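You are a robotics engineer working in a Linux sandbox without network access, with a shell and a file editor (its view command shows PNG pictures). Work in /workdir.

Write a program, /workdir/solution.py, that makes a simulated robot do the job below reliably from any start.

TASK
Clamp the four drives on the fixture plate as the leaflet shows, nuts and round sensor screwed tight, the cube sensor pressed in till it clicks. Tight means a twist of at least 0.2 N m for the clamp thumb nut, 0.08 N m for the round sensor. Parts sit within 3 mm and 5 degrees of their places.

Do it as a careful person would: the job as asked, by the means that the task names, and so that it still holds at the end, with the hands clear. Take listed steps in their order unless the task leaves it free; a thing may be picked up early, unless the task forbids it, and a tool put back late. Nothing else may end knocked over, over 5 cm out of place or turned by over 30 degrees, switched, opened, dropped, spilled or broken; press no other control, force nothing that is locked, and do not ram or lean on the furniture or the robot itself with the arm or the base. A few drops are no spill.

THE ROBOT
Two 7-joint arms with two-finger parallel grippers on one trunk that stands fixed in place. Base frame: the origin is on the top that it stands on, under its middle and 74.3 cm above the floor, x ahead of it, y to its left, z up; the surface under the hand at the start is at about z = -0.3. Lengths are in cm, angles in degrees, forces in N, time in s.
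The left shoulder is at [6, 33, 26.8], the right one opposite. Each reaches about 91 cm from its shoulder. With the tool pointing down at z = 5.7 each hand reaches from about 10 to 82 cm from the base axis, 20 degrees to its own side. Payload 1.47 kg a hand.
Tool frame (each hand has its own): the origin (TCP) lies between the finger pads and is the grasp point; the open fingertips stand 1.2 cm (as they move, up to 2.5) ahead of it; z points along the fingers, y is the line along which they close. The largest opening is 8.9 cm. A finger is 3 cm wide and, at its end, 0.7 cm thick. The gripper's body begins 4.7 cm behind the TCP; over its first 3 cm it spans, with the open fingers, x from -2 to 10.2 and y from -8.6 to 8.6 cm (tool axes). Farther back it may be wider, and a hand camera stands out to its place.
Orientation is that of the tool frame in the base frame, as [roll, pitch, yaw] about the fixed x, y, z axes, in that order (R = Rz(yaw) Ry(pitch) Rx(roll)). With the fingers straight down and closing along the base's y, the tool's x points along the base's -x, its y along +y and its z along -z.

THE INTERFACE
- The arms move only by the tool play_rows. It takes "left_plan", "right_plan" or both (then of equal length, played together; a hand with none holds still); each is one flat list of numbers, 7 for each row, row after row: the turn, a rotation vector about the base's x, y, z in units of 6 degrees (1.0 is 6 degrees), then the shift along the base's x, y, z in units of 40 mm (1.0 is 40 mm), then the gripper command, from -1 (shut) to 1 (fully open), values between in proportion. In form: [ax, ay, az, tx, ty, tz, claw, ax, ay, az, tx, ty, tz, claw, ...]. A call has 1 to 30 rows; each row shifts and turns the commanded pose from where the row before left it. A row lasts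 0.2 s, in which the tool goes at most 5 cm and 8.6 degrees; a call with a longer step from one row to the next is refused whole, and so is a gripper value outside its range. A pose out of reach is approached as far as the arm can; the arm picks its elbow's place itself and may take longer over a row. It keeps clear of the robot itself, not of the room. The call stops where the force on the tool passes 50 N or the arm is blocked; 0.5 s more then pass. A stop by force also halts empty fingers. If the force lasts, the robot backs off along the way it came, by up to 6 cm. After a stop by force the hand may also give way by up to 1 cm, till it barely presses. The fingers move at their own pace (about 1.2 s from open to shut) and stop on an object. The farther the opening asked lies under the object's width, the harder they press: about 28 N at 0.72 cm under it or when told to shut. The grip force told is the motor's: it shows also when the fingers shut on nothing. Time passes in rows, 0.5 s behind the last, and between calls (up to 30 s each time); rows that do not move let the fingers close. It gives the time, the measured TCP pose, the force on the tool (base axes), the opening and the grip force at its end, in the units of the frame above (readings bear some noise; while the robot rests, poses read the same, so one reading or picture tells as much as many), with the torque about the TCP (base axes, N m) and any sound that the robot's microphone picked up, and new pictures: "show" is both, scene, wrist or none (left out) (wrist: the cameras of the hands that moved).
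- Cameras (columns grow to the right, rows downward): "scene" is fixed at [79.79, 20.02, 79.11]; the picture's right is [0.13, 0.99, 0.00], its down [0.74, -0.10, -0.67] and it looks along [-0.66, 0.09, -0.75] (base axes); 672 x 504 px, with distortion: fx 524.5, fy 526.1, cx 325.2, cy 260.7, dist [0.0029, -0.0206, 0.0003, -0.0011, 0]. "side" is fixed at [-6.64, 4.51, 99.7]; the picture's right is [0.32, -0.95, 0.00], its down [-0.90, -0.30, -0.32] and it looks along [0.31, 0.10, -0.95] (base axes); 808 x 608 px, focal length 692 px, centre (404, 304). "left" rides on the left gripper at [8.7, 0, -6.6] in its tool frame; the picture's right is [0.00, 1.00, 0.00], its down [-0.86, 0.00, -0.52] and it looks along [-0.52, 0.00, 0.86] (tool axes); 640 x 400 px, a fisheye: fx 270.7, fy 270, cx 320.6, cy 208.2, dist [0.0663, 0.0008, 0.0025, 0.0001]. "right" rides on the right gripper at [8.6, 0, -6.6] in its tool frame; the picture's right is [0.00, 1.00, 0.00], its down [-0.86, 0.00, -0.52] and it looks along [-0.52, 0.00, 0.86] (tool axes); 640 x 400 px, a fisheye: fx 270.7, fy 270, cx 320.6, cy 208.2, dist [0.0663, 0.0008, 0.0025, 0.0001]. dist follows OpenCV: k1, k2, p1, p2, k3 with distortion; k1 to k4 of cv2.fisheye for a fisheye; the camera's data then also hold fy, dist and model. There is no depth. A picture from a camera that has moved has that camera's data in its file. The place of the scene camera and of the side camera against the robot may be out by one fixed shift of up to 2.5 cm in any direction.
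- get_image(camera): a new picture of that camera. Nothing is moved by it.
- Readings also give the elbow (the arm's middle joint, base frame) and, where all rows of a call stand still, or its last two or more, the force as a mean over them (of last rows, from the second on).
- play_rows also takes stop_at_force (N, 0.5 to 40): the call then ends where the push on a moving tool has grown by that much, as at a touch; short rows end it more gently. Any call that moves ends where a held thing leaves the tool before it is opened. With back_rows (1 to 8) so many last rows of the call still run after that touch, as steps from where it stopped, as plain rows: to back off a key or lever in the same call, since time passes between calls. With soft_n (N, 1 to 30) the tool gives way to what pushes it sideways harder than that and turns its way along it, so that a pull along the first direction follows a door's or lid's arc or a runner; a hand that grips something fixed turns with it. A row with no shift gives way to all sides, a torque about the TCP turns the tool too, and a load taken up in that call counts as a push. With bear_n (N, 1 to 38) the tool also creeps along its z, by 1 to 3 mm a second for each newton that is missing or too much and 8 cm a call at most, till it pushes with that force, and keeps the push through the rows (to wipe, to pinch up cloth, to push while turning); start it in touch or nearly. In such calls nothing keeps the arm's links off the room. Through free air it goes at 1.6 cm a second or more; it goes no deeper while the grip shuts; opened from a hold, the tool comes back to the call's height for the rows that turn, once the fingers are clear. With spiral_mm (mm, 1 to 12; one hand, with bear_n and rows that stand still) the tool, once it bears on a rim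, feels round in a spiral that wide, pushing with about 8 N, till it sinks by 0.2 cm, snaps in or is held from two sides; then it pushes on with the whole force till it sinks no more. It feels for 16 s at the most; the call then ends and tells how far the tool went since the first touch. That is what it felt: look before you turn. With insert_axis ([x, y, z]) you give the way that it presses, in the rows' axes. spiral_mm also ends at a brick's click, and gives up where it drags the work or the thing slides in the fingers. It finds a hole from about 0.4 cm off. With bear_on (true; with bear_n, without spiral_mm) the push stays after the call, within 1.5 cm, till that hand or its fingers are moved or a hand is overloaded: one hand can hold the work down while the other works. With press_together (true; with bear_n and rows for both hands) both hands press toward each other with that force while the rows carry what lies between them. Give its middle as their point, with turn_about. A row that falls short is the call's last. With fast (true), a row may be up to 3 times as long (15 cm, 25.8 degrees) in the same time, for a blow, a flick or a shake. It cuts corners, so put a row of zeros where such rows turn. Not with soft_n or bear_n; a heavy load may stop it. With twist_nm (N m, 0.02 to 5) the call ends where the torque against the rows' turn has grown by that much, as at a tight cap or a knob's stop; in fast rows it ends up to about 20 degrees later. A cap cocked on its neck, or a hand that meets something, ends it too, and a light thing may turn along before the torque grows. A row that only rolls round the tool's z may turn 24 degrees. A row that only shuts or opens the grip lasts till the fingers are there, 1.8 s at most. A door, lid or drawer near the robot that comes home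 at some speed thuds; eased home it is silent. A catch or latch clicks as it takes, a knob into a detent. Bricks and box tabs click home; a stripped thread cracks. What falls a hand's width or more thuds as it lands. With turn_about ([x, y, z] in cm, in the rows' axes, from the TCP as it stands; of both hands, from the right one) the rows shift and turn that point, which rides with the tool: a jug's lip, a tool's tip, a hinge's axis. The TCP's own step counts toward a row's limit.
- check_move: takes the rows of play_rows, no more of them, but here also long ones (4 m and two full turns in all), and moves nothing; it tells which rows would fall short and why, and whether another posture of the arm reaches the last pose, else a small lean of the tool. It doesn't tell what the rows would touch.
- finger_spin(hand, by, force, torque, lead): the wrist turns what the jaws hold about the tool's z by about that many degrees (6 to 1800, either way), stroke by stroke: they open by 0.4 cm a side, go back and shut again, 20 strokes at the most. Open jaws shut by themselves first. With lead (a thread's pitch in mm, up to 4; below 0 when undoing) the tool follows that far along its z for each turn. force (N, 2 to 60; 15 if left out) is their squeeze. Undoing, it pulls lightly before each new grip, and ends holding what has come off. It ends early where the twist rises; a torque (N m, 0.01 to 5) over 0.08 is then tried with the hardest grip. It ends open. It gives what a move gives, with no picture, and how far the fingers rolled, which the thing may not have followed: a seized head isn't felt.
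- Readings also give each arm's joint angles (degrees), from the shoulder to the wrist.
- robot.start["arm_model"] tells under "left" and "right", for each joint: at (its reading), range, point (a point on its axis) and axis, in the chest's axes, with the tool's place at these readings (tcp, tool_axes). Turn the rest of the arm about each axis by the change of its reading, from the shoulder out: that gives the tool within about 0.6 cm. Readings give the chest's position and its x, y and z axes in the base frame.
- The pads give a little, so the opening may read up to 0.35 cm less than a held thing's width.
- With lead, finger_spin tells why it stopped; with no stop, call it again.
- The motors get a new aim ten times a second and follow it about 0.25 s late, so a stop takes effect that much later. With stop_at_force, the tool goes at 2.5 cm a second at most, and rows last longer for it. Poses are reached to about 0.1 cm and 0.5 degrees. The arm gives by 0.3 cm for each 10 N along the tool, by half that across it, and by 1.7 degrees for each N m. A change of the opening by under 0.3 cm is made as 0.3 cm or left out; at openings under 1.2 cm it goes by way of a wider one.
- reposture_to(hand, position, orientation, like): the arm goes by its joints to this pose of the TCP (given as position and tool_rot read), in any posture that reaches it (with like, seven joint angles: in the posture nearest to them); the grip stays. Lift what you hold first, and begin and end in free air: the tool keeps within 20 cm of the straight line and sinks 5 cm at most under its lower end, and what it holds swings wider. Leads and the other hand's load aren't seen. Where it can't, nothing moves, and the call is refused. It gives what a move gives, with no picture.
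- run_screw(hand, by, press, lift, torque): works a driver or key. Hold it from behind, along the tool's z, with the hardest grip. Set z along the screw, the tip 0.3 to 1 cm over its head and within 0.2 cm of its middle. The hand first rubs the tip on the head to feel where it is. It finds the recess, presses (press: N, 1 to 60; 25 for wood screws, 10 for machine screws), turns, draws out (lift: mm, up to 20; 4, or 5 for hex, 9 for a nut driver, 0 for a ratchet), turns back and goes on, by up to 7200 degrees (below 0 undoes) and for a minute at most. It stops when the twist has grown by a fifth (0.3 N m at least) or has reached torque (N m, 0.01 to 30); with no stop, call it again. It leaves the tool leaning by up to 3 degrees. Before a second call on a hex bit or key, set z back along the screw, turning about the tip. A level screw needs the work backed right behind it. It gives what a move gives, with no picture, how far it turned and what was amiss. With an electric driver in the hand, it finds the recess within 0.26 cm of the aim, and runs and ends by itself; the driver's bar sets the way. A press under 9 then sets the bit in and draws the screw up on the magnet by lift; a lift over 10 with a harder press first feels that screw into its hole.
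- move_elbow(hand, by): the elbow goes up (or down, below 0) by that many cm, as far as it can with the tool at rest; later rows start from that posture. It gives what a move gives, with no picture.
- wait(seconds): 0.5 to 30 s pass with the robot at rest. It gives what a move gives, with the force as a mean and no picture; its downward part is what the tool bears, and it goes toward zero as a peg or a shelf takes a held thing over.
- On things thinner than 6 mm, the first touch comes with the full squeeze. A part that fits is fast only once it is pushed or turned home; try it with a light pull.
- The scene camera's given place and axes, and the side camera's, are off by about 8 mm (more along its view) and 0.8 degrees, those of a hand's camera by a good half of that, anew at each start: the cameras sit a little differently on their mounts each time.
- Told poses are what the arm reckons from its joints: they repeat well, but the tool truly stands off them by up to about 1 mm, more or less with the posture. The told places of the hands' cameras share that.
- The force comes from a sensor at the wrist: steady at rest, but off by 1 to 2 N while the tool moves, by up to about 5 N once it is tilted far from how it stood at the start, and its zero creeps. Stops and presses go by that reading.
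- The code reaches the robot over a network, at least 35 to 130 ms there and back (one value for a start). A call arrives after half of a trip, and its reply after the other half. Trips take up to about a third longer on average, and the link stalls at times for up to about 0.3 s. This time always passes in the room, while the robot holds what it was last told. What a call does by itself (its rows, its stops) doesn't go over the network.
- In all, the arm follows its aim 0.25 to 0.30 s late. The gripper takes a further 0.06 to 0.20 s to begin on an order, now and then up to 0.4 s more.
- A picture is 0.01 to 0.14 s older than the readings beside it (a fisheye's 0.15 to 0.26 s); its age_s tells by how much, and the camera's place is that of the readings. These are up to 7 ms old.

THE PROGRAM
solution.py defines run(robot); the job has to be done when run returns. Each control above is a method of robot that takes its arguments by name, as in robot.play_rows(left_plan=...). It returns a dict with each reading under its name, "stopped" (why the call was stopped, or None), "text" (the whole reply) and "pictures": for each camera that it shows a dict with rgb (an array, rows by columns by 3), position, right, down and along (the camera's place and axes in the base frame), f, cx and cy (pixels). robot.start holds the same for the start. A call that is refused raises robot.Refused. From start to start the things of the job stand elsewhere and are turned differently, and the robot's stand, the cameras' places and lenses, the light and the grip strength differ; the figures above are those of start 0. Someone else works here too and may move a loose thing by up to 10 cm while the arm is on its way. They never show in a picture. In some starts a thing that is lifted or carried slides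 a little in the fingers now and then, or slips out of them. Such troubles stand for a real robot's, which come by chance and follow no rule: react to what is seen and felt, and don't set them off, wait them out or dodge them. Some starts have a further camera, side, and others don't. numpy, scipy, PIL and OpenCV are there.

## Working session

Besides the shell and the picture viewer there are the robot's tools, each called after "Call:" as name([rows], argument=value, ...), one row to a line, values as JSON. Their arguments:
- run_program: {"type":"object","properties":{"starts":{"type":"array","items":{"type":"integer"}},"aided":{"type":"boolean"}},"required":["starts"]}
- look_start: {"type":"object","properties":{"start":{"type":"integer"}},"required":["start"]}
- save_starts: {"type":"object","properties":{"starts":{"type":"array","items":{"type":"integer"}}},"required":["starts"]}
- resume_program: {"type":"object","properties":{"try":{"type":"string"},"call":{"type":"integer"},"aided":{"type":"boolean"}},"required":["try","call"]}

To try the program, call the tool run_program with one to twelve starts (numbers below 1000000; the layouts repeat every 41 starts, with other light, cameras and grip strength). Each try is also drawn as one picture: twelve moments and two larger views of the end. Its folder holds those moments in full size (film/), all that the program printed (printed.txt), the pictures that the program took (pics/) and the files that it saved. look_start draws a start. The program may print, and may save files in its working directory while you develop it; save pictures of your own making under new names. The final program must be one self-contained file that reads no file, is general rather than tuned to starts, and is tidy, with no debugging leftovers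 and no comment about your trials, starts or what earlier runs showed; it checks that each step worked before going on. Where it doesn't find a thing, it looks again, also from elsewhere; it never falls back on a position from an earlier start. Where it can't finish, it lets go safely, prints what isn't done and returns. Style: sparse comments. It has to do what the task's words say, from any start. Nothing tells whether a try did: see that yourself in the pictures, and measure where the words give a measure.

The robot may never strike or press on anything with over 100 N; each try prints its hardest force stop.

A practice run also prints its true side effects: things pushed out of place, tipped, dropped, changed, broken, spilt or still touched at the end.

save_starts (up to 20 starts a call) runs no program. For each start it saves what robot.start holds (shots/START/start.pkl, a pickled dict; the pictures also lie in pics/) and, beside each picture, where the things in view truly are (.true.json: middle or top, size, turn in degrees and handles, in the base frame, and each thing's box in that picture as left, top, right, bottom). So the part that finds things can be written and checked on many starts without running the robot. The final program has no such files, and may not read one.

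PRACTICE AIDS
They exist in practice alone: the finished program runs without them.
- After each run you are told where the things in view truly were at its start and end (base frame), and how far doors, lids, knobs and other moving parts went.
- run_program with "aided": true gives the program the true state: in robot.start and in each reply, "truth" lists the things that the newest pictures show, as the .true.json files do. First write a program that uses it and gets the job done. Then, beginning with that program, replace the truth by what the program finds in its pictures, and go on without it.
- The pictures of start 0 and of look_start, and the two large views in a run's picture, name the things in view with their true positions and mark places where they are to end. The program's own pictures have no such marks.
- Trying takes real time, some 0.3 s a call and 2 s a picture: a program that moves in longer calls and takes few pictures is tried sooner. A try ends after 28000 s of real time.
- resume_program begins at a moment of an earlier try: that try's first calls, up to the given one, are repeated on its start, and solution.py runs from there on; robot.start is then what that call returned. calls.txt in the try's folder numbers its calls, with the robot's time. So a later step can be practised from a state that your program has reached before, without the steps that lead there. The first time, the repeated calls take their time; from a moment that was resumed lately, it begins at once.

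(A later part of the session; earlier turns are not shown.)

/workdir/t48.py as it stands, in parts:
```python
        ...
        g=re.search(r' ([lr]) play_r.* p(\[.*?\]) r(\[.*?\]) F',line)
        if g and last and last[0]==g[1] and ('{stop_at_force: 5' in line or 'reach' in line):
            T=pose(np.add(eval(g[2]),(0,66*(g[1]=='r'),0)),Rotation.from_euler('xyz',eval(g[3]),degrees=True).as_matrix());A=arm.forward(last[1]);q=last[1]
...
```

Call:
run_program(starts=[97,99,100,101,102,103,104,105,106,107,108,109], aided=true)

```text
start 97: the program ran to its end; ended at 1415 s after 635 calls; force stops 0; side effects: none; picture: runs/038_start97/film.png
truly, at the start (base frame, cm): fixture plate middle [17.4, 13.5, 5.4], turned 114.0 degrees; comb block middle [46.5, 22.6, 1.3], turned -103.0 degrees; comb block middle [46.5, 5.0, 1.3], turned 90.0 degrees; red test drive middle [29.2, 31.2, 3.9], turned -89.0 degrees; yellow test drive middle [29.2, 36.4, 3.9], turned -89.0 degrees; blue test drive middle [29.3, 28.6, 3.9], turned -89.0 degrees; green test drive middle [29.2, 33.8, 3.9], turned -89.0 degrees; spacer sleeve middle [25.8, -2.6, 4.0], turned -93.0 degrees; spacer sleeve middle [25.6, -8.2, 4.0], turned -93.0 degrees; clamp bar middle [40.1, 21.1, 0.6], turned 95.0 degrees; clamp thumb nut middle [34.5, -9.6, 0.7], turned -87.0 degrees; clamp thumb nut middle [30.8, 9.8, 0.7], turned -41.0 degrees; round sensor middle [37.1, 1.6, 0.6], turned 167.0 degrees; cube sensor middle [9.4, -8.7, 0.9], turned -171.0 degrees; drive fixture leaflet middle [60.1, 14.0, 13.0], turned -88.0 degrees; drive holder middle [29.2, 32.5, 1.0], turned -89.0 degrees
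truly, at the end (base frame, cm): fixture plate middle [17.5, 13.5, 5.4], turned 114.0 degrees; comb block middle [22.0, 15.4, 2.6], turned 114.0 degrees; comb block middle [13.0, 11.5, 2.6], turned -66.0 degrees; red test drive middle [19.1, 9.9, 5.4], turned 113.0 degrees; yellow test drive middle [18.1, 12.3, 5.4], turned 113.0 degrees; blue test drive middle [16.9, 14.6, 5.4], turned 114.0 degrees; green test drive middle [16.0, 17.0, 5.4], turned 113.0 degrees; spacer sleeve middle [20.4, 6.9, 5.2], turned -89.0 degrees; spacer sleeve middle [14.6, 20.1, 5.2], turned -127.0 degrees; clamp bar middle [17.5, 13.5, 9.7], turned 114.0 degrees; clamp thumb nut middle [20.4, 6.9, 11.0], turned -108.0 degrees; clamp thumb nut middle [14.6, 20.1, 11.0], turned -47.0 degrees; round sensor middle [19.3, 22.3, 3.7], turned -49.0 degrees; cube sensor middle [17.5, 13.5, 11.2], turned -156.0 degrees
Trying again: the cube sensor does not go into its seat.
The fixture is built.

start 99: the program ran to its end; ended at 2394 s after 1188 calls; force stops 0; side effects: none; picture: runs/038_start99/film.png
truly, at the start (base frame, cm): fixture plate middle [21.2, 16.6, 5.0], turned -86.0 degrees; comb block middle [7.8, 18.9, 0.9], turned -84.0 degrees; comb block middle [39.1, 3.6, 0.9], turned 98.0 degrees; red test drive middle [21.9, 32.3, 3.5], turned -90.0 degrees; yellow test drive middle [21.9, 37.5, 3.5], turned -90.0 degrees; blue test drive middle [22.0, 29.7, 3.5], turned -90.0 degrees; green test drive middle [21.9, 34.9, 3.5], turned -90.0 degrees; spacer sleeve middle [32.0, 3.6, 3.7], turned -85.0 degrees; spacer sleeve middle [32.5, -2.0, 3.7], turned -85.0 degrees; clamp bar middle [33.9, 32.5, 0.3], turned -85.0 degrees; clamp thumb nut middle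 [23.0, -8.0, 0.4], turned -35.0 degrees; clamp thumb nut middle [9.2, -6.2, 0.4], turned -96.0 degrees; round sensor middle [23.9, 2.7, 0.9], turned 130.0 degrees; cube sensor middle [36.7, 18.0, 0.2], turned 146.0 degrees; drive fixture leaflet middle [52.2, 19.6, 12.7], turned -87.0 degrees; peg board middle [26.1, 0.2, 0.5], turned -85.0 degrees
truly, at the end (base frame, cm): fixture plate middle [33.9, 11.6, 6.0], turned -92.0 degrees; comb block middle [28.9, 11.4, 3.2], turned -92.0 degrees; comb block middle [38.7, 11.1, 3.2], turned 88.0 degrees; red test drive middle [33.9, 15.5, 5.5], turned -91.0 degrees; yellow test drive middle [33.8, 12.9, 5.9], turned -91.0 degrees; blue test drive middle [33.8, 10.3, 6.2], turned -92.0 degrees; green test drive middle [33.6, 7.8, 6.5], turned -92.0 degrees; spacer sleeve middle [34.1, 18.8, 5.0], turned -94.0 degrees; spacer sleeve middle [33.6, 4.5, 6.7], turned -85.0 degrees; clamp bar middle [33.9, 12.1, 10.3], turned -92.0 degrees; clamp thumb nut middle [34.1, 19.4, 10.7], turned -26.0 degrees; clamp thumb nut middle [33.7, 5.2, 12.5], turned -109.0 degrees; round sensor middle [28.4, 4.2, 5.3], turned 134.0 degrees; cube sensor middle [33.9, 12.3, 11.8], turned -92.0 degrees
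Trying again: the left arm finds no way to [ 8. 16. 17.].
Trying again: the cube sensor does not go into its seat.
Trying again: the cube sensor is not to be seen.
Trying again: the cube sensor is not to be seen.
Trying again: the cube sensor is not to be seen.
Trying again: the cube sensor is not to be seen.
Trying again: the cube sensor is not to be seen.
Trying again: the cube sensor is not to be seen.
Trying again: the cube sensor is not to be seen.
Trying again: the cube sensor is not to be seen.
Trying again: the cube sensor is not to be seen.
Stopping: the cube sensor is not to be seen.
Not done: cube sensor.

start 100: the program ran to its end; ended at 1204 s after 547 calls; force stops 0; side effects: none; picture: runs/038_start100/film.png
truly, at the start (base frame, cm): fixture plate middle [32.8, 28.0, 5.2], turned -153.0 degrees; comb block middle [43.1, 45.9, 1.1], turned -150.0 degrees; comb block middle [48.1, 34.2, 1.1], turned -79.0 degrees; red test drive middle [28.4, 44.9, 3.7], turned -93.0 degrees; yellow test drive middle [28.6, 50.1, 3.7], turned -93.0 degrees; blue test drive middle [28.3, 42.3, 3.7], turned -93.0 degrees; green test drive middle [28.5, 47.5, 3.7], turned -93.0 degrees; spacer sleeve middle [37.8, 9.3, 3.8], turned -92.0 degrees; spacer sleeve middle [37.6, 3.7, 3.8], turned -92.0 degrees; clamp bar middle [4.1, 15.2, 0.4], turned 79.0 degrees; clamp thumb nut middle [31.6, 9.6, 1.1], turned -92.0 degrees; clamp thumb nut middle [44.5, 6.0, 0.5], turned 13.0 degrees; round sensor middle [23.4, 12.9, 0.8], turned 88.0 degrees; cube sensor middle [32.1, 2.7, 1.0], turned -13.0 degrees; drive fixture leaflet middle [61.2, 25.2, 12.8], turned -93.0 degrees; memory strip middle [29.6, -3.1, 1.7], turned -4.0 degrees
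truly, at the end (base frame, cm): fixture plate middle [32.7, 28.1, 5.2], turned -153.0 degrees; comb block middle [34.9, 23.8, 2.4], turned 27.0 degrees; comb block middle [30.5, 32.5, 2.4], turned -153.0 degrees; red test drive middle [36.1, 29.9, 5.2], turned -153.0 degrees; yellow test drive middle [33.8, 28.7, 5.2], turned -153.0 degrees; blue test drive middle [31.5, 27.6, 5.2], turned -153.0 degrees; green test drive middle [29.2, 26.4, 5.2], turned -153.0 degrees; spacer sleeve middle [39.1, 31.4, 5.0], turned -89.0 degrees; spacer sleeve middle [26.2, 24.8, 5.0], turned -88.0 degrees; clamp bar middle [32.7, 28.1, 9.5], turned -153.0 degrees; clamp thumb nut middle [39.1, 31.4, 10.8], turned -113.0 degrees; clamp thumb nut middle [26.3, 24.8, 10.8], turned -1.0 degrees; round sensor middle [23.8, 29.4, 3.5], turned 12.0 degrees; cube sensor middle [32.7, 28.1, 11.0], turned -63.0 degrees
Trying again: the cube sensor is no longer where it was.
The fixture is built.

start 101: the program ran to its end; ended at 1326 s after 600 calls; force stops 0; side effects: none; picture: runs/038_start101/film.png
truly, at the start (base frame, cm): fixture plate middle [26.3, 19.2, 5.0], turned -83.0 degrees; comb block middle [41.1, 37.1, 0.9], turned 108.0 degrees; comb block middle [43.7, 6.7, 0.9], turned 88.0 degrees; red test drive middle [25.3, 34.8, 3.5], turned -87.0 degrees; yellow test drive middle [25.0, 40.0, 3.5], turned -87.0 degrees; blue test drive middle [25.4, 32.2, 3.5], turned -87.0 degrees; green test drive middle [25.1, 37.4, 3.5], turned -87.0 degrees; spacer sleeve middle [36.9, 3.7, 3.7], turned -81.0 degrees; spacer sleeve middle [37.8, -1.8, 3.7], turned -81.0 degrees; clamp bar middle [36.9, 21.9, 0.2], turned -86.0 degrees; clamp thumb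 nut middle [10.6, 21.0, 0.4], turned 160.0 degrees; clamp thumb nut middle [27.7, -0.5, 1.0], turned 95.0 degrees; round sensor middle [43.0, 18.5, 0.3], turned 93.0 degrees; cube sensor middle [33.6, 2.1, 0.8], turned 27.0 degrees; drive fixture leaflet middle [58.5, 22.9, 12.7], turned -83.0 degrees; peg board middle [31.3, 0.0, 0.5], turned -81.0 degrees
truly, at the end (base frame, cm): fixture plate middle [26.3, 19.1, 5.0], turned -83.0 degrees; comb block middle [21.6, 18.4, 2.2], turned -83.0 degrees; comb block middle [31.3, 19.7, 2.2], turned 97.0 degrees; red test drive middle [26.0, 22.9, 5.0], turned -82.0 degrees; yellow test drive middle [26.2, 20.3, 5.0], turned -83.0 degrees; blue test drive middle [26.6, 17.8, 5.0], turned -83.0 degrees; green test drive middle [26.9, 15.2, 5.0], turned -83.0 degrees; spacer sleeve middle [25.5, 26.3, 4.9], turned -83.0 degrees; spacer sleeve middle [27.2, 12.0, 4.9], turned -77.0 degrees; clamp bar middle [26.4, 19.2, 9.3], turned 97.0 degrees; clamp thumb nut middle [27.2, 12.0, 10.7], turned 143.0 degrees; clamp thumb nut middle [25.5, 26.2, 10.7], turned 67.0 degrees; round sensor middle [22.1, 11.1, 3.4], turned -49.0 degrees; cube sensor middle [26.4, 19.2, 10.8], turned -83.0 degrees
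The fixture is built.

start 102: the program ran to its end; ended at 1355 s after 617 calls; force stops 0; side effects: none; picture: runs/038_start102/film.png
truly, at the start (base frame, cm): fixture plate middle [29.8, 24.9, 5.3], turned -91.0 degrees; comb block middle [47.6, 25.8, 1.2], turned -111.0 degrees; comb block middle [47.1, 12.6, 1.2], turned -78.0 degrees; red test drive middle [25.9, 42.3, 3.8], turned -90.0 degrees; yellow test drive middle [25.9, 47.5, 3.8], turned -90.0 degrees; blue test drive middle [25.9, 39.7, 3.8], turned -90.0 degrees; green test drive middle [25.9, 44.9, 3.8], turned -90.0 degrees; spacer sleeve middle [37.3, 10.9, 3.9], turned -93.0 degrees; spacer sleeve middle [37.0, 5.3, 3.9], turned -93.0 degrees; clamp bar middle [10.7, 18.3, 0.5], turned 131.0 degrees; clamp thumb nut middle [17.7, 34.1, 0.6], turned 171.0 degrees; clamp thumb nut middle [28.9, 0.1, 0.6], turned -132.0 degrees; round sensor middle [26.8, 9.3, 1.1], turned -153.0 degrees; cube sensor middle [46.5, -0.6, 0.5], turned 36.0 degrees; memory strip middle [31.7, -5.3, 1.8], turned -1.0 degrees; memory strip middle [31.6, -7.7, 1.8], turned -1.0 degrees
truly, at the end (base frame, cm): fixture plate middle [29.7, 24.9, 5.3], turned -92.0 degrees; comb block middle [24.8, 25.0, 2.5], turned -92.0 degrees; comb block middle [34.6, 24.7, 2.5], turned 88.0 degrees; red test drive middle [29.8, 28.8, 5.3], turned -92.0 degrees; yellow test drive middle [29.8, 26.2, 5.3], turned -92.0 degrees; blue test drive middle [29.7, 23.5, 5.3], turned -92.0 degrees; green test drive middle [29.6, 21.0, 5.3], turned -92.0 degrees; spacer sleeve middle [30.0, 32.0, 5.1], turned -93.0 degrees; spacer sleeve middle [29.5, 17.7, 5.1], turned -92.0 degrees; clamp bar middle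 [29.8, 24.8, 9.6], turned 88.0 degrees; clamp thumb nut middle [29.5, 17.7, 10.9], turned 154.0 degrees; clamp thumb nut middle [30.0, 32.1, 10.9], turned 179.0 degrees; round sensor middle [24.3, 17.7, 3.6], turned 9.0 degrees; cube sensor middle [29.8, 24.8, 11.1], turned 88.0 degrees
Trying again: the second thumb nut is no longer where it was.
The fixture is built.

start 103: the program ran to its end; ended at 1435 s after 656 calls; force stops 0; side effects: none; picture: runs/038_start103/film.png
truly, at the start (base frame, cm): fixture plate middle [13.6, 14.7, 5.2], turned 15.0 degrees; comb block middle [41.9, 13.4, 1.1], turned 96.0 degrees; comb block middle [41.1, -0.4, 1.1], turned 111.0 degrees; red test drive middle [27.5, 30.6, 3.7], turned -86.0 degrees; yellow test drive middle [27.1, 35.8, 3.7], turned -86.0 degrees; blue test drive middle [27.7, 28.0, 3.7], turned -86.0 degrees; green test drive middle [27.3, 33.2, 3.7], turned -86.0 degrees; spacer sleeve middle [34.1, 1.2, 3.8], turned -86.0 degrees; spacer sleeve middle [34.6, -4.3, 3.8], turned -86.0 degrees; clamp bar middle [34.1, 14.5, 0.4], turned -109.0 degrees; clamp thumb nut middle [35.1, -10.0, 0.5], turned -20.0 degrees; clamp thumb nut middle [22.6, -4.2, 1.1], turned 173.0 degrees; round sensor middle [12.5, -10.5, 0.4], turned 118.0 degrees; cube sensor middle [11.0, -1.0, 0.4], turned -3.0 degrees; drive holder middle [27.4, 31.9, 0.8], turned -86.0 degrees; peg board middle [28.2, -2.0, 0.7], turned -86.0 degrees
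truly, at the end (base frame, cm): fixture plate middle [13.6, 14.8, 5.2], turned 17.0 degrees; comb block middle [15.0, 10.1, 2.4], turned 17.0 degrees; comb block middle [12.2, 19.5, 2.4], turned -164.0 degrees; red test drive middle [9.9, 13.6, 5.2], turned 17.0 degrees; yellow test drive middle [12.4, 14.4, 5.2], turned 17.0 degrees; blue test drive middle [14.9, 15.1, 5.2], turned 17.0 degrees; green test drive middle [17.4, 15.8, 5.2], turned 17.0 degrees; spacer sleeve middle [6.7, 12.7, 5.0], turned -38.0 degrees; spacer sleeve middle [20.6, 16.9, 5.0], turned -72.0 degrees; clamp bar middle [13.7, 14.8, 9.5], turned -163.0 degrees; clamp thumb nut middle [20.5, 16.9, 10.8], turned -68.0 degrees; clamp thumb nut middle [6.8, 12.7, 10.8], turned 164.0 degrees; round sensor middle [22.2, 12.0, 3.5], turned -4.0 degrees; cube sensor middle [13.7, 14.8, 11.0], turned -163.0 degrees
Trying again: the round sensor slipped out of the fingers.
Trying again: the round sensor slipped out of the fingers.
The fixture is built.

start 104: the program ran to its end; ended at 1410 s after 597 calls; force stops 0; side effects: none; picture: runs/038_start104/film.png
truly, at the start (base frame, cm): fixture plate middle [16.2, 16.9, 4.9], turned -87.0 degrees; comb block middle [28.2, 13.9, 0.8], turned -94.0 degrees; comb block middle [40.4, 10.9, 0.8], turned 75.0 degrees; red test drive middle [23.3, 32.4, 3.4], turned -91.0 degrees; yellow test drive middle [23.3, 37.6, 3.4], turned -91.0 degrees; blue test drive middle [23.2, 29.8, 3.4], turned -91.0 degrees; green test drive middle [23.3, 35.0, 3.4], turned -91.0 degrees; spacer sleeve middle [21.8, 2.0, 3.5], turned -83.0 degrees; spacer sleeve middle [22.4, -3.6, 3.5], turned -83.0 degrees; clamp bar middle [34.3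, 18.3, 0.1], turned -89.0 degrees; clamp thumb nut middle [8.6, -0.9, 0.8], turned -107.0 degrees; clamp thumb nut middle [40.7, -8.7, 0.2], turned 97.0 degrees; round sensor middle [34.0, -2.9, 0.1], turned 126.0 degrees; cube sensor middle [28.6, -4.1, 0.1], turned 165.0 degrees; drive fixture leaflet middle [54.5, 15.2, 12.5], turned -91.0 degrees; drive holder middle [23.3, 33.7, 0.5], turned -91.0 degrees
truly, at the end (base frame, cm): fixture plate middle [16.3, 16.9, 4.9], turned -87.0 degrees; comb block middle [11.5, 16.6, 2.1], turned -87.0 degrees; comb block middle [21.2, 17.1, 2.1], turned 93.0 degrees; red test drive middle [16.1, 20.7, 4.9], turned -87.0 degrees; yellow test drive middle [16.2, 18.1, 4.9], turned -87.0 degrees; blue test drive middle [16.4, 15.5, 4.9], turned -87.0 degrees; green test drive middle [16.5, 12.9, 4.9], turned -87.0 degrees; spacer sleeve middle [16.0, 24.0, 4.7], turned -59.0 degrees; spacer sleeve middle [16.7, 9.6, 4.7], turned -82.0 degrees; clamp bar middle [16.3, 16.8, 9.2], turned -87.0 degrees; clamp thumb nut middle [16.7, 9.7, 10.5], turned -162.0 degrees; clamp thumb nut middle [16.0, 24.1, 10.5], turned 87.0 degrees; round sensor middle [11.5, 9.2, 3.2], turned -138.0 degrees; cube sensor middle [16.3, 16.8, 10.7], turned 93.0 degrees
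The fixture is built.

start 105: the program ran to its end; ended at 1451 s after 631 calls; force stops 0; side effects: none; picture: runs/038_start105/film.png
truly, at the start (base frame, cm): fixture plate middle [28.9, 24.7, 5.0], turned -86.0 degrees; comb block middle [44.0, 22.1, 0.9], turned 58.0 degrees; comb block middle [46.1, 10.4, 0.9], turned 73.0 degrees; red test drive middle [30.6, 40.3, 3.5], turned -81.0 degrees; yellow test drive middle [29.8, 45.4, 3.5], turned -81.0 degrees; blue test drive middle [31.0, 37.7, 3.5], turned -81.0 degrees; green test drive middle [30.2, 42.9, 3.5], turned -81.0 degrees; spacer sleeve middle [38.5, 10.3, 3.7], turned -86.0 degrees; spacer sleeve middle [38.9, 4.7, 3.7], turned -86.0 degrees; clamp bar middle [40.6, 39.4, 0.3], turned 96.0 degrees; clamp thumb nut middle [8.9, 7.3, 0.4], turned -178.0 degrees; clamp thumb nut middle [28.7, 5.3, 1.0], turned 104.0 degrees; round sensor middle [10.5, 2.1, 0.3], turned 138.0 degrees; cube sensor middle [16.4, 18.5, 0.2], turned 33.0 degrees; memory strip middle [33.3, -5.3, 1.6], turned 4.0 degrees; memory strip middle [33.5, -7.7, 1.6], turned 4.0 degrees
truly, at the end (base frame, cm): fixture plate middle [28.8, 24.7, 5.0], turned -86.0 degrees; comb block middle [24.0, 24.3, 2.2], turned -86.0 degrees; comb block middle [33.6, 25.1, 2.2], turned 94.0 degrees; red test drive middle [28.5, 28.6, 5.0], turned -85.0 degrees; yellow test drive middle [28.7, 26.0, 5.0], turned -85.0 degrees; blue test drive middle [28.9, 23.4, 5.0], turned -85.0 degrees; green test drive middle [29.1, 20.8, 5.0], turned -85.0 degrees; spacer sleeve middle [28.2, 31.9, 4.9], turned -83.0 degrees; spacer sleeve middle [29.4, 17.5, 4.9], turned -87.0 degrees; clamp bar middle [28.8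, 24.7, 9.4], turned 94.0 degrees; clamp thumb nut middle [29.4, 17.5, 10.7], turned 155.0 degrees; clamp thumb nut middle [28.3, 31.9, 10.7], turned 50.0 degrees; round sensor middle [24.2, 16.9, 3.4], turned -80.0 degrees; cube sensor middle [28.8, 24.7, 10.8], turned 4.0 degrees
Trying again: the fingers did not close on the cube sensor.
The fixture is built.

start 106: the program ran to its end; ended at 1376 s after 611 calls; force stops 0; side effects: none; picture: runs/038_start106/film.png
truly, at the start (base frame, cm): fixture plate middle [21.9, 12.0, 5.5], turned -49.0 degrees; comb block middle [47.1, 30.5, 1.4], turned 6.0 degrees; comb block middle [46.9, -0.3, 1.4], turned 88.0 degrees; red test drive middle [32.0, 28.7, 4.0], turned -95.0 degrees; yellow test drive middle [32.5, 33.9, 4.0], turned -95.0 degrees; blue test drive middle [31.8, 26.1, 4.0], turned -95.0 degrees; green test drive middle [32.3, 31.3, 4.0], turned -95.0 degrees; spacer sleeve middle [37.5, -5.9, 4.1], turned -91.0 degrees; spacer sleeve middle [37.4, -11.5, 4.1], turned -91.0 degrees; clamp bar middle [40.3, 10.4, 0.7], turned -79.0 degrees; clamp thumb nut middle [44.3, -9.4, 0.8], turned 144.0 degrees; clamp thumb nut middle [32.2, -6.1, 1.4], turned 111.0 degrees; round sensor middle [41.7, -1.1, 0.7], turned 38.0 degrees; cube sensor middle [42.8, -15.7, 0.7], turned 48.0 degrees; drive fixture leaflet middle [60.6, 2.9, 13.1], turned -94.0 degrees; drive holder middle [32.1, 30.0, 1.1], turned -95.0 degrees
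truly, at the end (base frame, cm): fixture plate middle [21.7, 12.1, 5.5], turned -51.0 degrees; comb block middle [25.6, 15.2, 2.7], turned 129.0 degrees; comb block middle [17.9, 9.1, 2.7], turned -51.0 degrees; red test drive middle [19.4, 15.3, 5.5], turned -52.0 degrees; yellow test drive middle [21.0, 13.2, 5.5], turned -52.0 degrees; blue test drive middle [22.6, 11.2, 5.5], turned -52.0 degrees; green test drive middle [24.2, 9.1, 5.5], turned -52.0 degrees; spacer sleeve middle [17.3, 17.8, 5.3], turned -78.0 degrees; spacer sleeve middle [26.2, 6.5, 5.3], turned -81.0 degrees; clamp bar middle [21.8, 12.2, 9.8], turned -52.0 degrees; clamp thumb nut middle [26.3, 6.5, 11.1], turned 131.0 degrees; clamp thumb nut middle [17.2, 17.8, 11.1], turned 66.0 degrees; round sensor middle [22.3, 3.1, 3.8], turned 39.0 degrees; cube sensor middle [21.8, 12.2, 11.3], turned -142.0 degrees
Trying again: the first comb is no longer where it was.
The fixture is built.

start 107: the program ran to its end; ended at 1375 s after 570 calls; force stops 0; side effects: none; picture: runs/038_start107/film.png
truly, at the start (base frame, cm): fixture plate middle [31.3, 17.3, 4.7], turned -95.0 degrees; comb block middle [50.1, 22.6, 0.6], turned 83.0 degrees; comb block middle [41.1, 34.4, 0.6], turned -6.0 degrees; red test drive middle [27.3, 34.8, 3.2], turned -88.0 degrees; yellow test drive middle [27.1, 40.0, 3.2], turned -88.0 degrees; blue test drive middle [27.4, 32.2, 3.2], turned -88.0 degrees; green test drive middle [27.2, 37.4, 3.2], turned -88.0 degrees; spacer sleeve middle [37.3, 0.5, 3.3], turned -88.0 degrees; spacer sleeve middle [37.5, -5.1, 3.3], turned -88.0 degrees; clamp bar middle [43.7, 14.5, -0.1], turned -103.0 degrees; clamp thumb nut middle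 [18.9, 18.7, 0.0], turned 148.0 degrees; clamp thumb nut middle [16.7, 6.7, 0.0], turned 148.0 degrees; round sensor middle [49.3, 1.4, -0.1], turned -116.0 degrees; cube sensor middle [49.0, -1.8, -0.1], turned 154.0 degrees; drive fixture leaflet middle [64.6, 14.3, 12.4], turned -96.0 degrees; peg board middle [31.2, -2.5, 0.2], turned -88.0 degrees
truly, at the end (base frame, cm): fixture plate middle [31.2, 17.4, 4.7], turned -97.0 degrees; comb block middle [26.3, 18.0, 1.9], turned -97.0 degrees; comb block middle [36.1, 16.8, 1.9], turned 83.0 degrees; red test drive middle [31.7, 21.2, 4.7], turned -97.0 degrees; yellow test drive middle [31.4, 18.7, 4.7], turned -97.0 degrees; blue test drive middle [31.1, 16.1, 4.7], turned -98.0 degrees; green test drive middle [30.8, 13.6, 4.7], turned -97.0 degrees; spacer sleeve middle [32.1, 24.5, 4.5], turned -91.0 degrees; spacer sleeve middle [30.3, 10.3, 4.5], turned -90.0 degrees; clamp bar middle [31.2, 17.5, 9.0], turned -96.0 degrees; clamp thumb nut middle [32.1, 24.5, 10.3], turned 131.0 degrees; clamp thumb nut middle [30.3, 10.2, 10.3], turned 128.0 degrees; round sensor middle [25.1, 10.7, 3.1], turned 51.0 degrees; cube sensor middle [31.2, 17.5, 10.5], turned -96.0 degrees
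Trying again: the round sensor slipped out of the fingers.
The fixture is built.

start 108: the program ran to its end; ended at 1271 s after 563 calls; force stops 0; side effects: none; picture: runs/038_start108/film.png
truly, at the start (base frame, cm): fixture plate middle [27.7, 17.9, 5.4], turned -85.0 degrees; comb block middle [35.7, 36.1, 1.3], turned 177.0 degrees; comb block middle [47.5, 15.8, 1.3], turned 98.0 degrees; red test drive middle [22.0, 34.1, 3.9], turned -78.0 degrees; yellow test drive middle [20.9, 39.2, 3.9], turned -78.0 degrees; blue test drive middle [22.6, 31.6, 3.9], turned -78.0 degrees; green test drive middle [21.4, 36.6, 3.9], turned -78.0 degrees; spacer sleeve middle [32.8, 4.5, 4.0], turned -87.0 degrees; spacer sleeve middle [33.1, -1.1, 4.0], turned -87.0 degrees; clamp bar middle [40.4, 19.2, 0.6], turned -88.0 degrees; clamp thumb nut middle [41.5, 0.1, 0.7], turned 126.0 degrees; clamp thumb nut middle [47.9, 0.7, 0.7], turned -46.0 degrees; round sensor middle [20.3, -0.7, 1.2], turned -39.0 degrees; cube sensor middle [13.6, 20.0, 0.6], turned 133.0 degrees; drive fixture leaflet middle [59.7, 21.4, 13.0], turned -86.0 degrees; memory strip middle [32.8, -12.0, 1.9], turned 5.0 degrees
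truly, at the end (base frame, cm): fixture plate middle [27.6, 17.9, 5.4], turned -85.0 degrees; comb block middle [22.7, 17.5, 2.6], turned -85.0 degrees; comb block middle [32.5, 18.3, 2.6], turned 95.0 degrees; red test drive middle [27.3, 21.9, 5.4], turned -85.0 degrees; yellow test drive middle [27.5, 19.2, 5.4], turned -85.0 degrees; blue test drive middle [27.7, 16.6, 5.4], turned -85.0 degrees; green test drive middle [28.0, 14.0, 5.4], turned -85.0 degrees; spacer sleeve middle [26.9, 25.1, 5.2], turned -58.0 degrees; spacer sleeve middle [28.2, 10.7, 5.2], turned -85.0 degrees; clamp bar middle [27.6, 17.9, 9.7], turned -85.0 degrees; clamp thumb nut middle [26.9, 25.1, 11.0], turned 105.0 degrees; clamp thumb nut middle [28.2, 10.8, 11.0], turned -50.0 degrees; round sensor middle [23.0, 10.1, 3.7], turned -147.0 degrees; cube sensor middle [27.6, 17.9, 11.2], turned -85.0 degrees
The fixture is built.

start 109: the program ran to its end; ended at 1480 s after 657 calls; force stops 1, the hardest at 50 N; side effects: none; picture: runs/038_start109/film.png
truly, at the start (base frame, cm): fixture plate middle [18.0, 18.8, 5.1], turned -12.0 degrees; comb block middle [44.7, 17.4, 1.0], turned 109.0 degrees; comb block middle [36.4, 40.1, 1.0], turned 22.0 degrees; red test drive middle [23.2, 35.2, 3.6], turned -77.0 degrees; yellow test drive middle [22.0, 40.3, 3.6], turned -77.0 degrees; blue test drive middle [23.8, 32.7, 3.6], turned -77.0 degrees; green test drive middle [22.6, 37.7, 3.6], turned -77.0 degrees; spacer sleeve middle [35.8, 6.8, 3.7], turned -83.0 degrees; spacer sleeve middle [36.4, 1.3, 3.7], turned -83.0 degrees; clamp bar middle [37.0, 21.0, 0.3], turned -91.0 degrees; clamp thumb nut middle [32.2, 13.0, 0.4], turned -93.0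 degrees; clamp thumb nut middle [7.6, -5.7, 0.4], turned -45.0 degrees; round sensor middle [45.4, 5.2, 0.3], turned 46.0 degrees; cube sensor middle [14.3, -5.0, 0.3], turned 18.0 degrees; peg board middle [29.9, 3.3, 0.6], turned -83.0 degrees; memory strip middle [31.3, -9.0, 1.6], turned 7.0 degrees
truly, at the end (base frame, cm): fixture plate middle [17.8, 18.9, 5.1], turned -13.0 degrees; comb block middle [16.8, 14.1, 2.3], turned -14.0 degrees; comb block middle [19.0, 23.7, 2.3], turned 167.0 degrees; red test drive middle [14.2, 19.9, 5.1], turned -13.0 degrees; yellow test drive middle [16.7, 19.2, 5.1], turned -13.0 degrees; blue test drive middle [19.2, 18.7, 5.1], turned -13.0 degrees; green test drive middle [21.7, 18.1, 5.1], turned -13.0 degrees; spacer sleeve middle [10.8, 20.5, 4.9], turned -132.0 degrees; spacer sleeve middle [24.8, 17.2, 4.9], turned -72.0 degrees; clamp bar middle [17.8, 18.9, 9.4], turned -13.0 degrees; clamp thumb nut middle [10.8, 20.5, 10.7], turned -86.0 degrees; clamp thumb nut middle [24.9, 17.3, 10.7], turned -67.0 degrees; round sensor middle [23.9, 12.2, 3.5], turned 64.0 degrees; cube sensor middle [17.8, 18.9, 10.9], turned 168.0 degrees
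The fixture is built.
```

```bash
cd /workdir; grep -l "leant\|hardest press" runs/038*/log.txt; awk '/^STEP cube/{f=1} f' runs/038_start99/log.txt | cut -c1-260 | sed -n '1,150p' | cut -c1-230 | sed 's/{stop_at_force: /{/' | head -130 | awk 'NR<4 || NR>32'
```

```text
STEP cube sensor call 592 t 1350.3
PLAN cube sensor sweep 0 ('left', 'cost 1.5', 'open 2.77', 'bench', array([34.8 , 19.2 , -0.59])) 1s
   #593 1352.9 l play_r1  p[21.66,9.42,16.43] r[179.3,-0.8,145.1] F[0.1,0.2,0.0] T[-0.03,0.02,0.05] w2.74/0.1  
   #623 1402.0 l play_r8 {8} p[34.79,17.22,6.13] r[180.0,-61.5,90.1] F[1.6,-0.4,-1.6] T[0.22,0.11,0.26] w2.81/0.1  
   #626 1405.3 l play_r7  p[34.78,17.21,15.88] r[179.9,-61.4,90.1] F[1.5,-0.2,-2.0] T[0.26,0.11,0.25] w2.81/0.1  
  fit v110 cube sensor 1 0.1 e0.80 p0.96 s0.77 n41 moved [-0.02  0.02  0.41] off[-0.02 -0.08  0.42] yaw0.1 tilt0.4/0
PLAN cube sensor sweep 0 ('left', 'cost 0.0', 'open 2.80', 'seat', array([21.13, 16.59,  9.71])) 0s
   #627 1406.5 l play_r1  p[34.79,17.2,15.87] r[180.0,-61.5,90.2] F[1.5,0.0,-1.9] T[0.23,0.1,0.25] w2.81/0.1  
   #628 1409.3 l repost  p[32.75,18.5,12.43] r[-153.3,13.8,0.3] F[0.6,-0.2,-0.3] T[0.05,0.09,0.08] w2.81/0.1 q[71,-1,-33,136,-14,73,43] d6 
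   #629 1412.2 l repost  p[34.77,19.26,16.58] r[179.8,-0.1,-90.0] F[-0.1,0.3,0.3] T[-0.06,-0.03,0.05] w2.81/0.1 q[35,-26,-10,152,-5,54,-60] d0 
  fit v111 cube sensor 1 0.25 e0.62 p0.49 s0.30 n29 moved [-0.    0.05  0.  ] off[-0.02 -0.03  0.42] yaw0.2 tilt0.0/0
   #633 1418.3 l play_r20 {5.0} p[34.83,19.22,7.02] r[179.8,-0.1,-90.0] F[0.2,0.2,0.5] T[-0.03,0.02,0.05] w2.81/0.1  
  fit v112 cube sensor 1 0.25 e0.75 p0.87 s0.65 n46 moved [ 0.   -0.07  0.  ] off[-0.02 -0.1   0.42] yaw-0.0 tilt0.0/0
  fit v112 cube sensor 2 0.08 e0.68 p0.74 s0.50 n75 moved [-0.    0.02 -0.  ] off[-0.02 -0.08  0.42] yaw0.0 tilt0.0/0
   #636 1422.1 l play_r9 {5.0} p[34.77,19.15,3.03] r[179.8,-0.1,-90.0] F[0.3,0.4,0.7] T[-0.05,0.05,0.05] w2.81/0.2  
   #637 1423.4 l play_r1  p[34.76,19.15,3.03] r[179.8,-0.1,-90.0] F[0.2,0.2,0.7] T[-0.04,0.04,0.05] w1.59/27.9  
   #638 1425.3 l play_r6 {38} p[34.74,19.16,5.56] r[179.8,-0.1,-90.0] F[0.2,0.2,0.1] T[-0.03,0.02,0.04] w1.59/27.9  
   #639 1427.3 l play_r7  p[34.76,19.17,16.73] r[179.8,-0.1,-90.0] F[0.2,0.2,0.1] T[-0.03,0.02,0.04] w1.59/28.3  
   #640 1429.6 l repost  p[21.08,16.48,16.61] r[-179.8,-0.1,-85.6] F[0.0,0.4,0.6] T[-0.05,0.01,0.05] w1.59/27.4 q[108,-80,-50,162,-49,92,9] d5 
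  fit v113 fixture plate 1 0.2 e0.64 p0.72 s0.46 n663 moved [ 0.    0.03 -0.  ] off[0.03 0.02 0.04] yaw0.3 tilt0.0/0
  load v113 close e0.61 n47 wide e0.61  by [ 0.09 -0.03  0.01] 0.3 off[ 0.05 -0.22  0.42] yaw-0.6 tilt0.4/0
   #644 1433.0 l play_r5 {5.0} p[21.11,16.69,14.1] r[-179.8,-0.6,-85.6] F[-0.2,0.6,-0.2] T[-0.09,-0.03,0.04] w1.59/28.2  
  load v114 close e0.64 n48 wide e0.64  by [-0.    0.02  0.  ] 0.1 off[ 0.05 -0.15  0.4 ] yaw-0.6 tilt0.1/0
  fit v114 clamp bar 2 0.05 e0.76 p0.68 s0.52 n269 moved [-0.01  0.    0.  ] off[ 0.02  0.12 -0.09] yaw0.3 tilt0.0/0
  offer [21.11 16.66 12.93]
   #647 1435.3 l play_r1 {8} p[21.13,16.69,14.12] r[-179.9,-0.5,-85.6] F[0.0,0.4,0.1] T[-0.06,0.01,0.04] w1.59/27.7  
   #648 1436.5 l play_r6 {4} p[21.13,16.66,13.83] r[-179.9,-0.5,-85.6] F[0.3,0.3,0.9] T[-0.05,0.05,0.04] w1.59/28.5  stopped in row 3 (left hand): the force on the tool changed by as much as was asked; the commanded
   #649 1437.8 l play_r3 {10} p[21.07,16.7,14.41] r[-179.9,-0.5,-85.6] F[0.2,0.2,0.4] T[-0.04,0.03,0.03] w1.59/27.4  
   #650 1438.7 l play_r1 {8} p[20.93,16.66,14.39] r[-179.8,-0.5,-85.6] F[0.2,0.4,0.4] T[-0.06,0.02,0.04] w1.59/28.0  
   #651 1440.2 l play_r7 {4} p[20.98,16.64,13.8] r[-179.8,-0.5,-85.6] F[0.1,0.5,0.9] T[-0.04,0.0,0.05] w1.59/28.0  stopped in row 4 (left hand): the force on the tool changed by as much as was asked; the commanded p
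   #652 1441.4 l play_r3 {10} p[20.93,16.63,14.4] r[-179.9,-0.5,-85.6] F[0.2,0.3,0.0] T[-0.05,0.02,0.04] w1.59/27.9  
   #653 1442.3 l play_r1 {8} p[21.08,16.81,14.38] r[-179.9,-0.5,-85.6] F[0.1,0.2,0.1] T[-0.04,0.01,0.05] w1.59/27.4  
   #654 1443.8 l play_r7 {7} p[21.08,16.8,13.78] r[-179.9,-0.4,-85.6] F[0.0,0.5,0.8] T[-0.02,0.03,0.04] w1.59/27.9  stopped in row 4 (left hand): the force on the tool changed by as much as was asked; the commanded 
   #655 1445.0 l play_r3 {10} p[21.05,16.78,14.36] r[-179.9,-0.5,-85.6] F[0.0,0.3,0.2] T[-0.05,0.0,0.04] w1.59/28.0  
   #656 1445.9 l play_r1 {8} p[21.07,16.53,14.39] r[-179.9,-0.4,-85.6] F[0.1,0.4,0.2] T[-0.06,0.01,0.04] w1.59/27.2  
   #657 1447.7 l play_r7 {7} p[21.12,16.44,13.5] r[-179.9,-0.9,-85.6] F[-0.1,0.0,1.6] T[-0.03,0.01,0.04] w1.59/27.5  stopped in row 6 (left hand): the force on the tool changed by as much as was asked; the commanded
   #658 1449.0 l play_r3 {10} p[21.06,16.57,14.08] r[-179.9,-0.4,-85.7] F[0.0,0.4,0.3] T[-0.05,0.0,0.04] w1.59/27.5  
   #659 1449.8 l play_r1 {8} p[21.05,16.41,14.08] r[-179.9,-0.4,-85.7] F[-0.1,0.4,0.4] T[-0.07,-0.01,0.04] w1.59/28.0  
   #660 1451.5 l play_r6 {7} p[21.1,16.39,13.47] r[-179.9,-0.4,-85.7] F[0.2,0.1,1.2] T[-0.04,0.0,0.04] w1.59/27.8  stopped in row 5 (left hand): the force on the tool changed by as much as was asked; the commanded p
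   #661 1452.7 l play_r3 {10} p[21.07,16.4,14.06] r[-179.9,-0.4,-85.7] F[0.1,0.1,-0.1] T[-0.03,0.01,0.05] w1.59/27.8  
   #662 1453.6 l play_r1 {8} p[21.08,16.41,14.06] r[-179.9,-0.4,-85.7] F[0.0,0.2,0.2] T[-0.04,0.0,0.04] w1.59/28.2  
   #663 1455.2 l play_r6 {7} p[21.15,16.37,13.47] r[-179.9,-0.4,-85.7] F[-0.4,0.6,1.2] T[-0.05,0.02,0.04] w1.59/27.7  stopped in row 5 (left hand): the force on the tool changed by as much as was asked; the commande
   #664 1456.4 l play_r3 {10} p[21.12,16.39,14.09] r[-179.9,-0.4,-85.7] F[0.1,0.2,0.2] T[-0.04,0.02,0.04] w1.59/27.8  
   #665 1457.3 l play_r1 {8} p[21.12,16.39,14.08] r[-179.9,-0.4,-85.7] F[-0.2,0.5,0.2] T[-0.08,-0.03,0.04] w1.59/28.0  
   #666 1458.8 l play_r6 {7} p[21.12,16.34,13.48] r[-179.9,-0.4,-85.7] F[0.0,0.8,1.1] T[-0.03,0.0,0.04] w1.59/28.3  stopped in row 4 (left hand): the force on the tool changed by as much as was asked; the commanded 
   #667 1460.1 l play_r3 {10} p[21.07,16.35,14.03] r[-179.9,-0.4,-85.7] F[-0.1,0.3,0.3] T[-0.05,-0.02,0.05] w1.59/27.8  
   #668 1460.9 l play_r1 {8} p[21.07,16.36,14.03] r[-179.9,-0.4,-85.7] F[0.1,0.5,0.1] T[-0.08,0.01,0.04] w1.59/28.0  
   #669 1462.4 l play_r6 {7} p[21.1,16.4,13.39] r[-179.8,-0.4,-85.7] F[2.3,0.5,-5.7] T[-0.12,-0.04,0.05] w1.59/27.4  heard: snap | stopped in row 4 (left hand): the force on the tool changed by as much as was asked;
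   #670 1463.8 l play_r3 {10} p[21.0,16.38,13.36] r[-179.9,-0.3,-85.7] F[-0.1,2.8,-4.1] T[-0.01,0.01,0.02] w1.59/28.1  stopped in row 3 (left hand): the force on the tool changed by as much as was asked; the command
   #671 1464.7 l play_r1 {8} p[20.99,16.38,13.36] r[-179.9,-0.3,-85.7] F[1.5,3.6,-3.3] T[0.03,-0.03,0.03] w1.59/28.2  
   #672 1465.9 l play_r4 {7} p[21.0,16.38,13.36] r[-179.9,-0.4,-85.7] F[-0.4,1.6,0.0] T[-0.04,0.04,0.04] w1.59/28.0  stopped in row 3 (left hand): the force on the tool changed by as much as was asked; the commanded
   #673 1467.3 l play_r3 {10} p[20.96,16.38,13.36] r[-179.9,-0.3,-85.7] F[-0.6,1.0,0.6] T[-0.04,0.06,0.06] w1.59/27.7  stopped in row 3 (left hand): the force on the tool changed by as much as was asked; the command
   #674 1468.1 l play_r1 {8} p[20.96,16.37,13.36] r[-179.9,-0.2,-85.7] F[-0.8,5.8,1.4] T[-0.04,0.04,0.06] w1.59/27.9  
   #675 1469.3 l play_r4 {7} p[20.96,16.38,13.36] r[-179.9,-0.3,-85.7] F[-0.4,1.3,0.7] T[-0.05,0.05,0.05] w1.59/28.0  stopped in row 3 (left hand): the force on the tool changed by as much as was asked; the commande
   #676 1470.7 l play_r3 {10} p[20.96,16.38,13.36] r[-179.9,-0.4,-85.7] F[0.2,1.2,0.2] T[-0.05,0.03,0.04] w1.59/28.5  stopped in row 3 (left hand): the force on the tool changed by as much as was asked; the commande
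   #677 1471.5 l play_r1 {8} p[20.96,16.37,13.36] r[-179.9,-0.2,-85.7] F[-0.4,5.8,1.3] T[-0.01,-0.01,0.06] w1.59/27.3  
   #678 1472.7 l play_r4 {7} p[20.97,16.37,13.36] r[180.0,-0.2,-85.7] F[-2.2,3.5,1.8] T[-0.01,0.0,0.06] w1.59/28.0  stopped in row 3 (left hand): the force on the tool changed by as much as was asked; the commanded 
   #679 1474.1 l play_r3 {10} p[20.97,16.37,13.36] r[180.0,-0.2,-85.7] F[-1.4,3.0,1.0] T[0.0,0.04,0.05] w1.59/27.5  stopped in row 3 (left hand): the force on the tool changed by as much as was asked; the commanded 
   #680 1475.0 l play_r1 {8} p[20.97,16.36,13.36] r[180.0,-0.1,-85.7] F[-2.0,8.1,2.6] T[0.0,0.07,0.06] w1.59/27.9  
   #681 1476.1 l play_r4 {7} p[20.97,16.37,13.36] r[180.0,-0.2,-85.7] F[-2.2,3.2,1.9] T[0.01,0.05,0.04] w1.59/28.0  stopped in row 3 (left hand): the force on the tool changed by as much as was asked; the commanded 
   #682 1477.5 l play_r3 {10} p[20.98,16.33,13.35] r[180.0,-0.2,-85.7] F[-2.1,3.1,1.9] T[-0.01,0.07,0.05] w1.59/27.8  stopped in row 3 (left hand): the force on the tool changed by as much as was asked; the commande
   #683 1478.4 l play_r1 {8} p[20.98,16.32,13.35] r[-180.0,0.0,-85.7] F[-2.4,8.1,3.0] T[-0.02,0.07,0.05] w1.59/28.1  
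   #684 1479.5 l play_r4 {7} p[20.98,16.33,13.35] r[-180.0,-0.2,-85.7] F[-2.3,3.2,2.2] T[0.0,0.09,0.04] w1.59/27.5  stopped in row 2 (left hand): the force on the tool changed by as much as was asked; the commanded 
   #685 1480.9 l play_r3 {10} p[20.95,16.31,13.35] r[179.9,-0.2,-85.7] F[-3.1,2.8,1.7] T[0.04,0.05,0.06] w1.59/27.6  stopped in row 3 (left hand): the force on the tool changed by as much as was asked; the commanded
   #686 1481.8 l play_r1 {8} p[20.95,16.3,13.35] r[179.9,-0.1,-85.7] F[-4.1,5.8,3.0] T[0.04,0.1,0.07] w1.59/28.1  
   #687 1483.0 l play_r4 {7} p[20.95,16.3,13.35] r[179.9,-0.2,-85.7] F[-2.4,4.1,2.2] T[0.06,0.13,0.05] w1.59/27.7  stopped in row 3 (left hand): the force on the tool changed by as much as was asked; the commanded p
   #688 1484.5 l play_r3 {10} p[20.96,16.28,13.35] r[179.9,-0.2,-85.7] F[-2.8,4.5,0.3] T[0.08,0.16,0.03] w1.59/28.0  stopped in row 3 (left hand): the force on the tool changed by as much as was asked; the commanded
TROUBLE the cube sensor does not go into its seat
   #689 1486.5 l play_r3  p[21.08,16.09,16.58] r[-179.9,-0.3,-85.7] F[0.3,0.2,-17.6] T[-0.06,0.02,0.05] w1.59/27.7  
   #690 1489.5 l repost  p[34.73,19.23,16.7] r[179.8,-0.6,-90.0] F[0.0,0.3,-17.3] T[-0.07,0.03,0.04] w1.59/28.2 q[36,-26,-11,152,-5,54,-60] d1 
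  load v115 close e0.49 n48 wide e0.67 SLID by [-0.36 -0.    0.38] 4.6 off[-0.03  0.19  0.08] yaw0.1 tilt4.5/1
   #694 1493.5 l play_r25 {5.0} p[34.87,19.19,13.43] r[179.9,-1.5,-89.9] F[0.1,1.3,-14.2] T[-0.08,0.04,0.05] w1.59/28.2  stopped in row 9 (left hand): the force on the tool changed by as much as was asked; the comma
TROUBLE something is in the way of the cube sensor
   #695 1494.9 l play_r3  p[34.72,19.2,16.9] r[179.7,-2.0,-89.9] F[0.2,0.4,-17.4] T[-0.05,0.0,0.04] w1.59/27.9  
   #696 1495.8 l repost  p[34.78,19.02,17.03] r[179.9,-4.8,-90.0] F[0.1,0.5,-17.6] T[-0.01,-0.01,0.03] w1.59/28.2 q[32,-27,-9,153,0,52,-66] d1 
  load v116 close e0.65 n49 wide e0.65  by [-0.    0.01  0.  ] 0.2 off[-0.1   0.08  0.12] yaw0.0 tilt0.4/2
   #700 1499.9 l play_r27 {5.0} p[34.78,19.02,13.51] r[179.8,-5.0,-90.0] F[-0.7,0.7,-15.7] T[-0.05,0.0,0.05] w1.59/28.2  stopped in row 10 (left hand): the force on the tool changed by as much as was asked; the comm
TROUBLE something is in the way of the cube sensor
   #701 1501.3 l play_r3  p[34.78,19.11,16.99] r[179.8,-4.9,-89.9] F[0.3,0.5,-17.0] T[-0.03,0.03,0.05] w1.59/27.9  
   #702 1502.5 l repost  p[34.8,25.09,17.08] r[179.7,-5.1,-90.0] F[0.2,0.5,-17.2] T[-0.12,0.03,0.04] w1.59/28.3 q[19,-32,-7,156,2,55,-78] d0 
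  load v117 close e0.57 n49 wide e0.57  by [ 0.07 -0.01  0.01] 0.3 off[-0.09 -0.01  0.24] yaw-0.0 tilt0.6/3
   #706 1506.4 l play_r27 {5.0} p[34.72,25.07,13.83] r[179.8,-5.1,-90.0] F[0.0,0.5,-17.0] T[-0.11,0.02,0.03] w1.59/27.8  stopped in row 9 (left hand): the force on the tool changed by as much as was asked; the comma
TROUBLE something is in the way of the cube sensor
   #707 1507.8 l play_r3  p[34.74,25.08,17.0] r[179.8,-5.1,-90.0] F[0.7,0.6,-16.8] T[-0.1,-0.02,0.03] w1.59/28.4  
   #708 1509.5 l repost  p[35.24,12.82,18.11] r[-178.8,-6.2,-90.1] F[-0.1,0.7,-0.4] T[-0.11,-0.01,0.04] w0.0/22.4 q[36,-22,-4,148,4,50,-60] d1 stopped (left hand): the held thing left the tool; the commanded pose is now the measur
TROUBLE the cube sensor slipped out of the fingers
LOCATE cube sensor
   #709 1511.4 l repost  p[35.3,5.77,19.04] r[-179.9,-6.0,-89.9] F[0.2,0.6,0.4] T[-0.09,0.01,0.04] w0.0/22.4 q[36,-14,5,139,7,51,-54] d1 
   #710 1513.6 l play_r1  p[35.3,5.78,19.03] r[-179.9,-5.9,-89.9] F[0.0,0.7,0.4] T[-0.1,-0.01,0.04] w8.84/0.1  
   #713 1518.2 l repost  p[42.42,12.83,19.1] r[-179.8,-6.1,0.1] F[0.4,0.4,0.2] T[-0.07,0.06,0.04] w8.84/0.0 q[19,-11,11,137,-1,49,31] d2 
   #716 1522.0 l repost  p[35.28,19.98,19.02] r[-179.8,-6.0,90.0] F[0.4,0.3,-0.1] T[-0.04,0.05,0.05] w8.84/0.1 q[10,-26,16,147,2,61,114] d1 
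   #719 1528.9 l repost  p[28.21,12.84,19.02] r[179.9,-5.9,179.9] F[0.1,0.3,0.1] T[-0.05,0.02,0.05] w8.84/0.1 q[64,-30,-22,149,-8,64,-132] d1 
  fit v121 fixture plate 4 0.25 e0.06 p0.11 s0.01 n2183 moved [ 0.09 -0.06  0.  ] off[-12.68   4.96  -0.96] yaw6.8 tilt0.0/7
  fit v121 cube sensor 4 0.25 e0.19 p0.05 s0.01 n99 moved [-0.22 -0.32  0.03] off[  0.66   6.6  -10.85] yaw-4.0 tilt1.8/7
  fit v121 cube sensor 4 0.25 e0.02 p0.05 s0.00 n90 moved [-0.04 -0.28  0.25] off[-12.82   4.04  -0.74] yaw9.0 tilt2.0/7
  fit v121 cube sensor 4 0.25 e0.02 p0.05 s0.00 n99 moved [-0.03 -0.29 -0.01] off[-12.81   4.03  -0.59] yaw7.5 tilt1.4/7
  fit v121 board 4 0.25 e0.57 p0.79 s0.45 n431 moved [-0.05  0.04 -0.01] off[-0.04  0.06  0.01] yaw0.3 tilt0.0/0
  find fixture plate False ([0.27, 0.26, 0.26], [0.15, 0.14, 0.09, 0.09, 0.09]) s0.15 3s
  find cube sensor False ([0.31, 0.3, 0.24], [0.05, 0.05, 0.04, 0.04, 0.04]) s0.02 7s
   #722 1542.7 l repost  p[34.07,23.27,21.26] r[173.6,-9.2,-147.5] F[0.1,0.2,0.0] T[-0.04,0.01,0.05] w8.84/0.0 q[41,-26,-22,141,-6,74,-123] d1 
   #723 1544.8 l repost  p[40.51,54.67,33.45] r[171.8,-1.6,-81.6] F[0.0,0.7,0.2] T[-0.1,-0.01,0.05] w8.84/0.1 q[-18,-7,-12,106,-3,90,-112] d1 
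```

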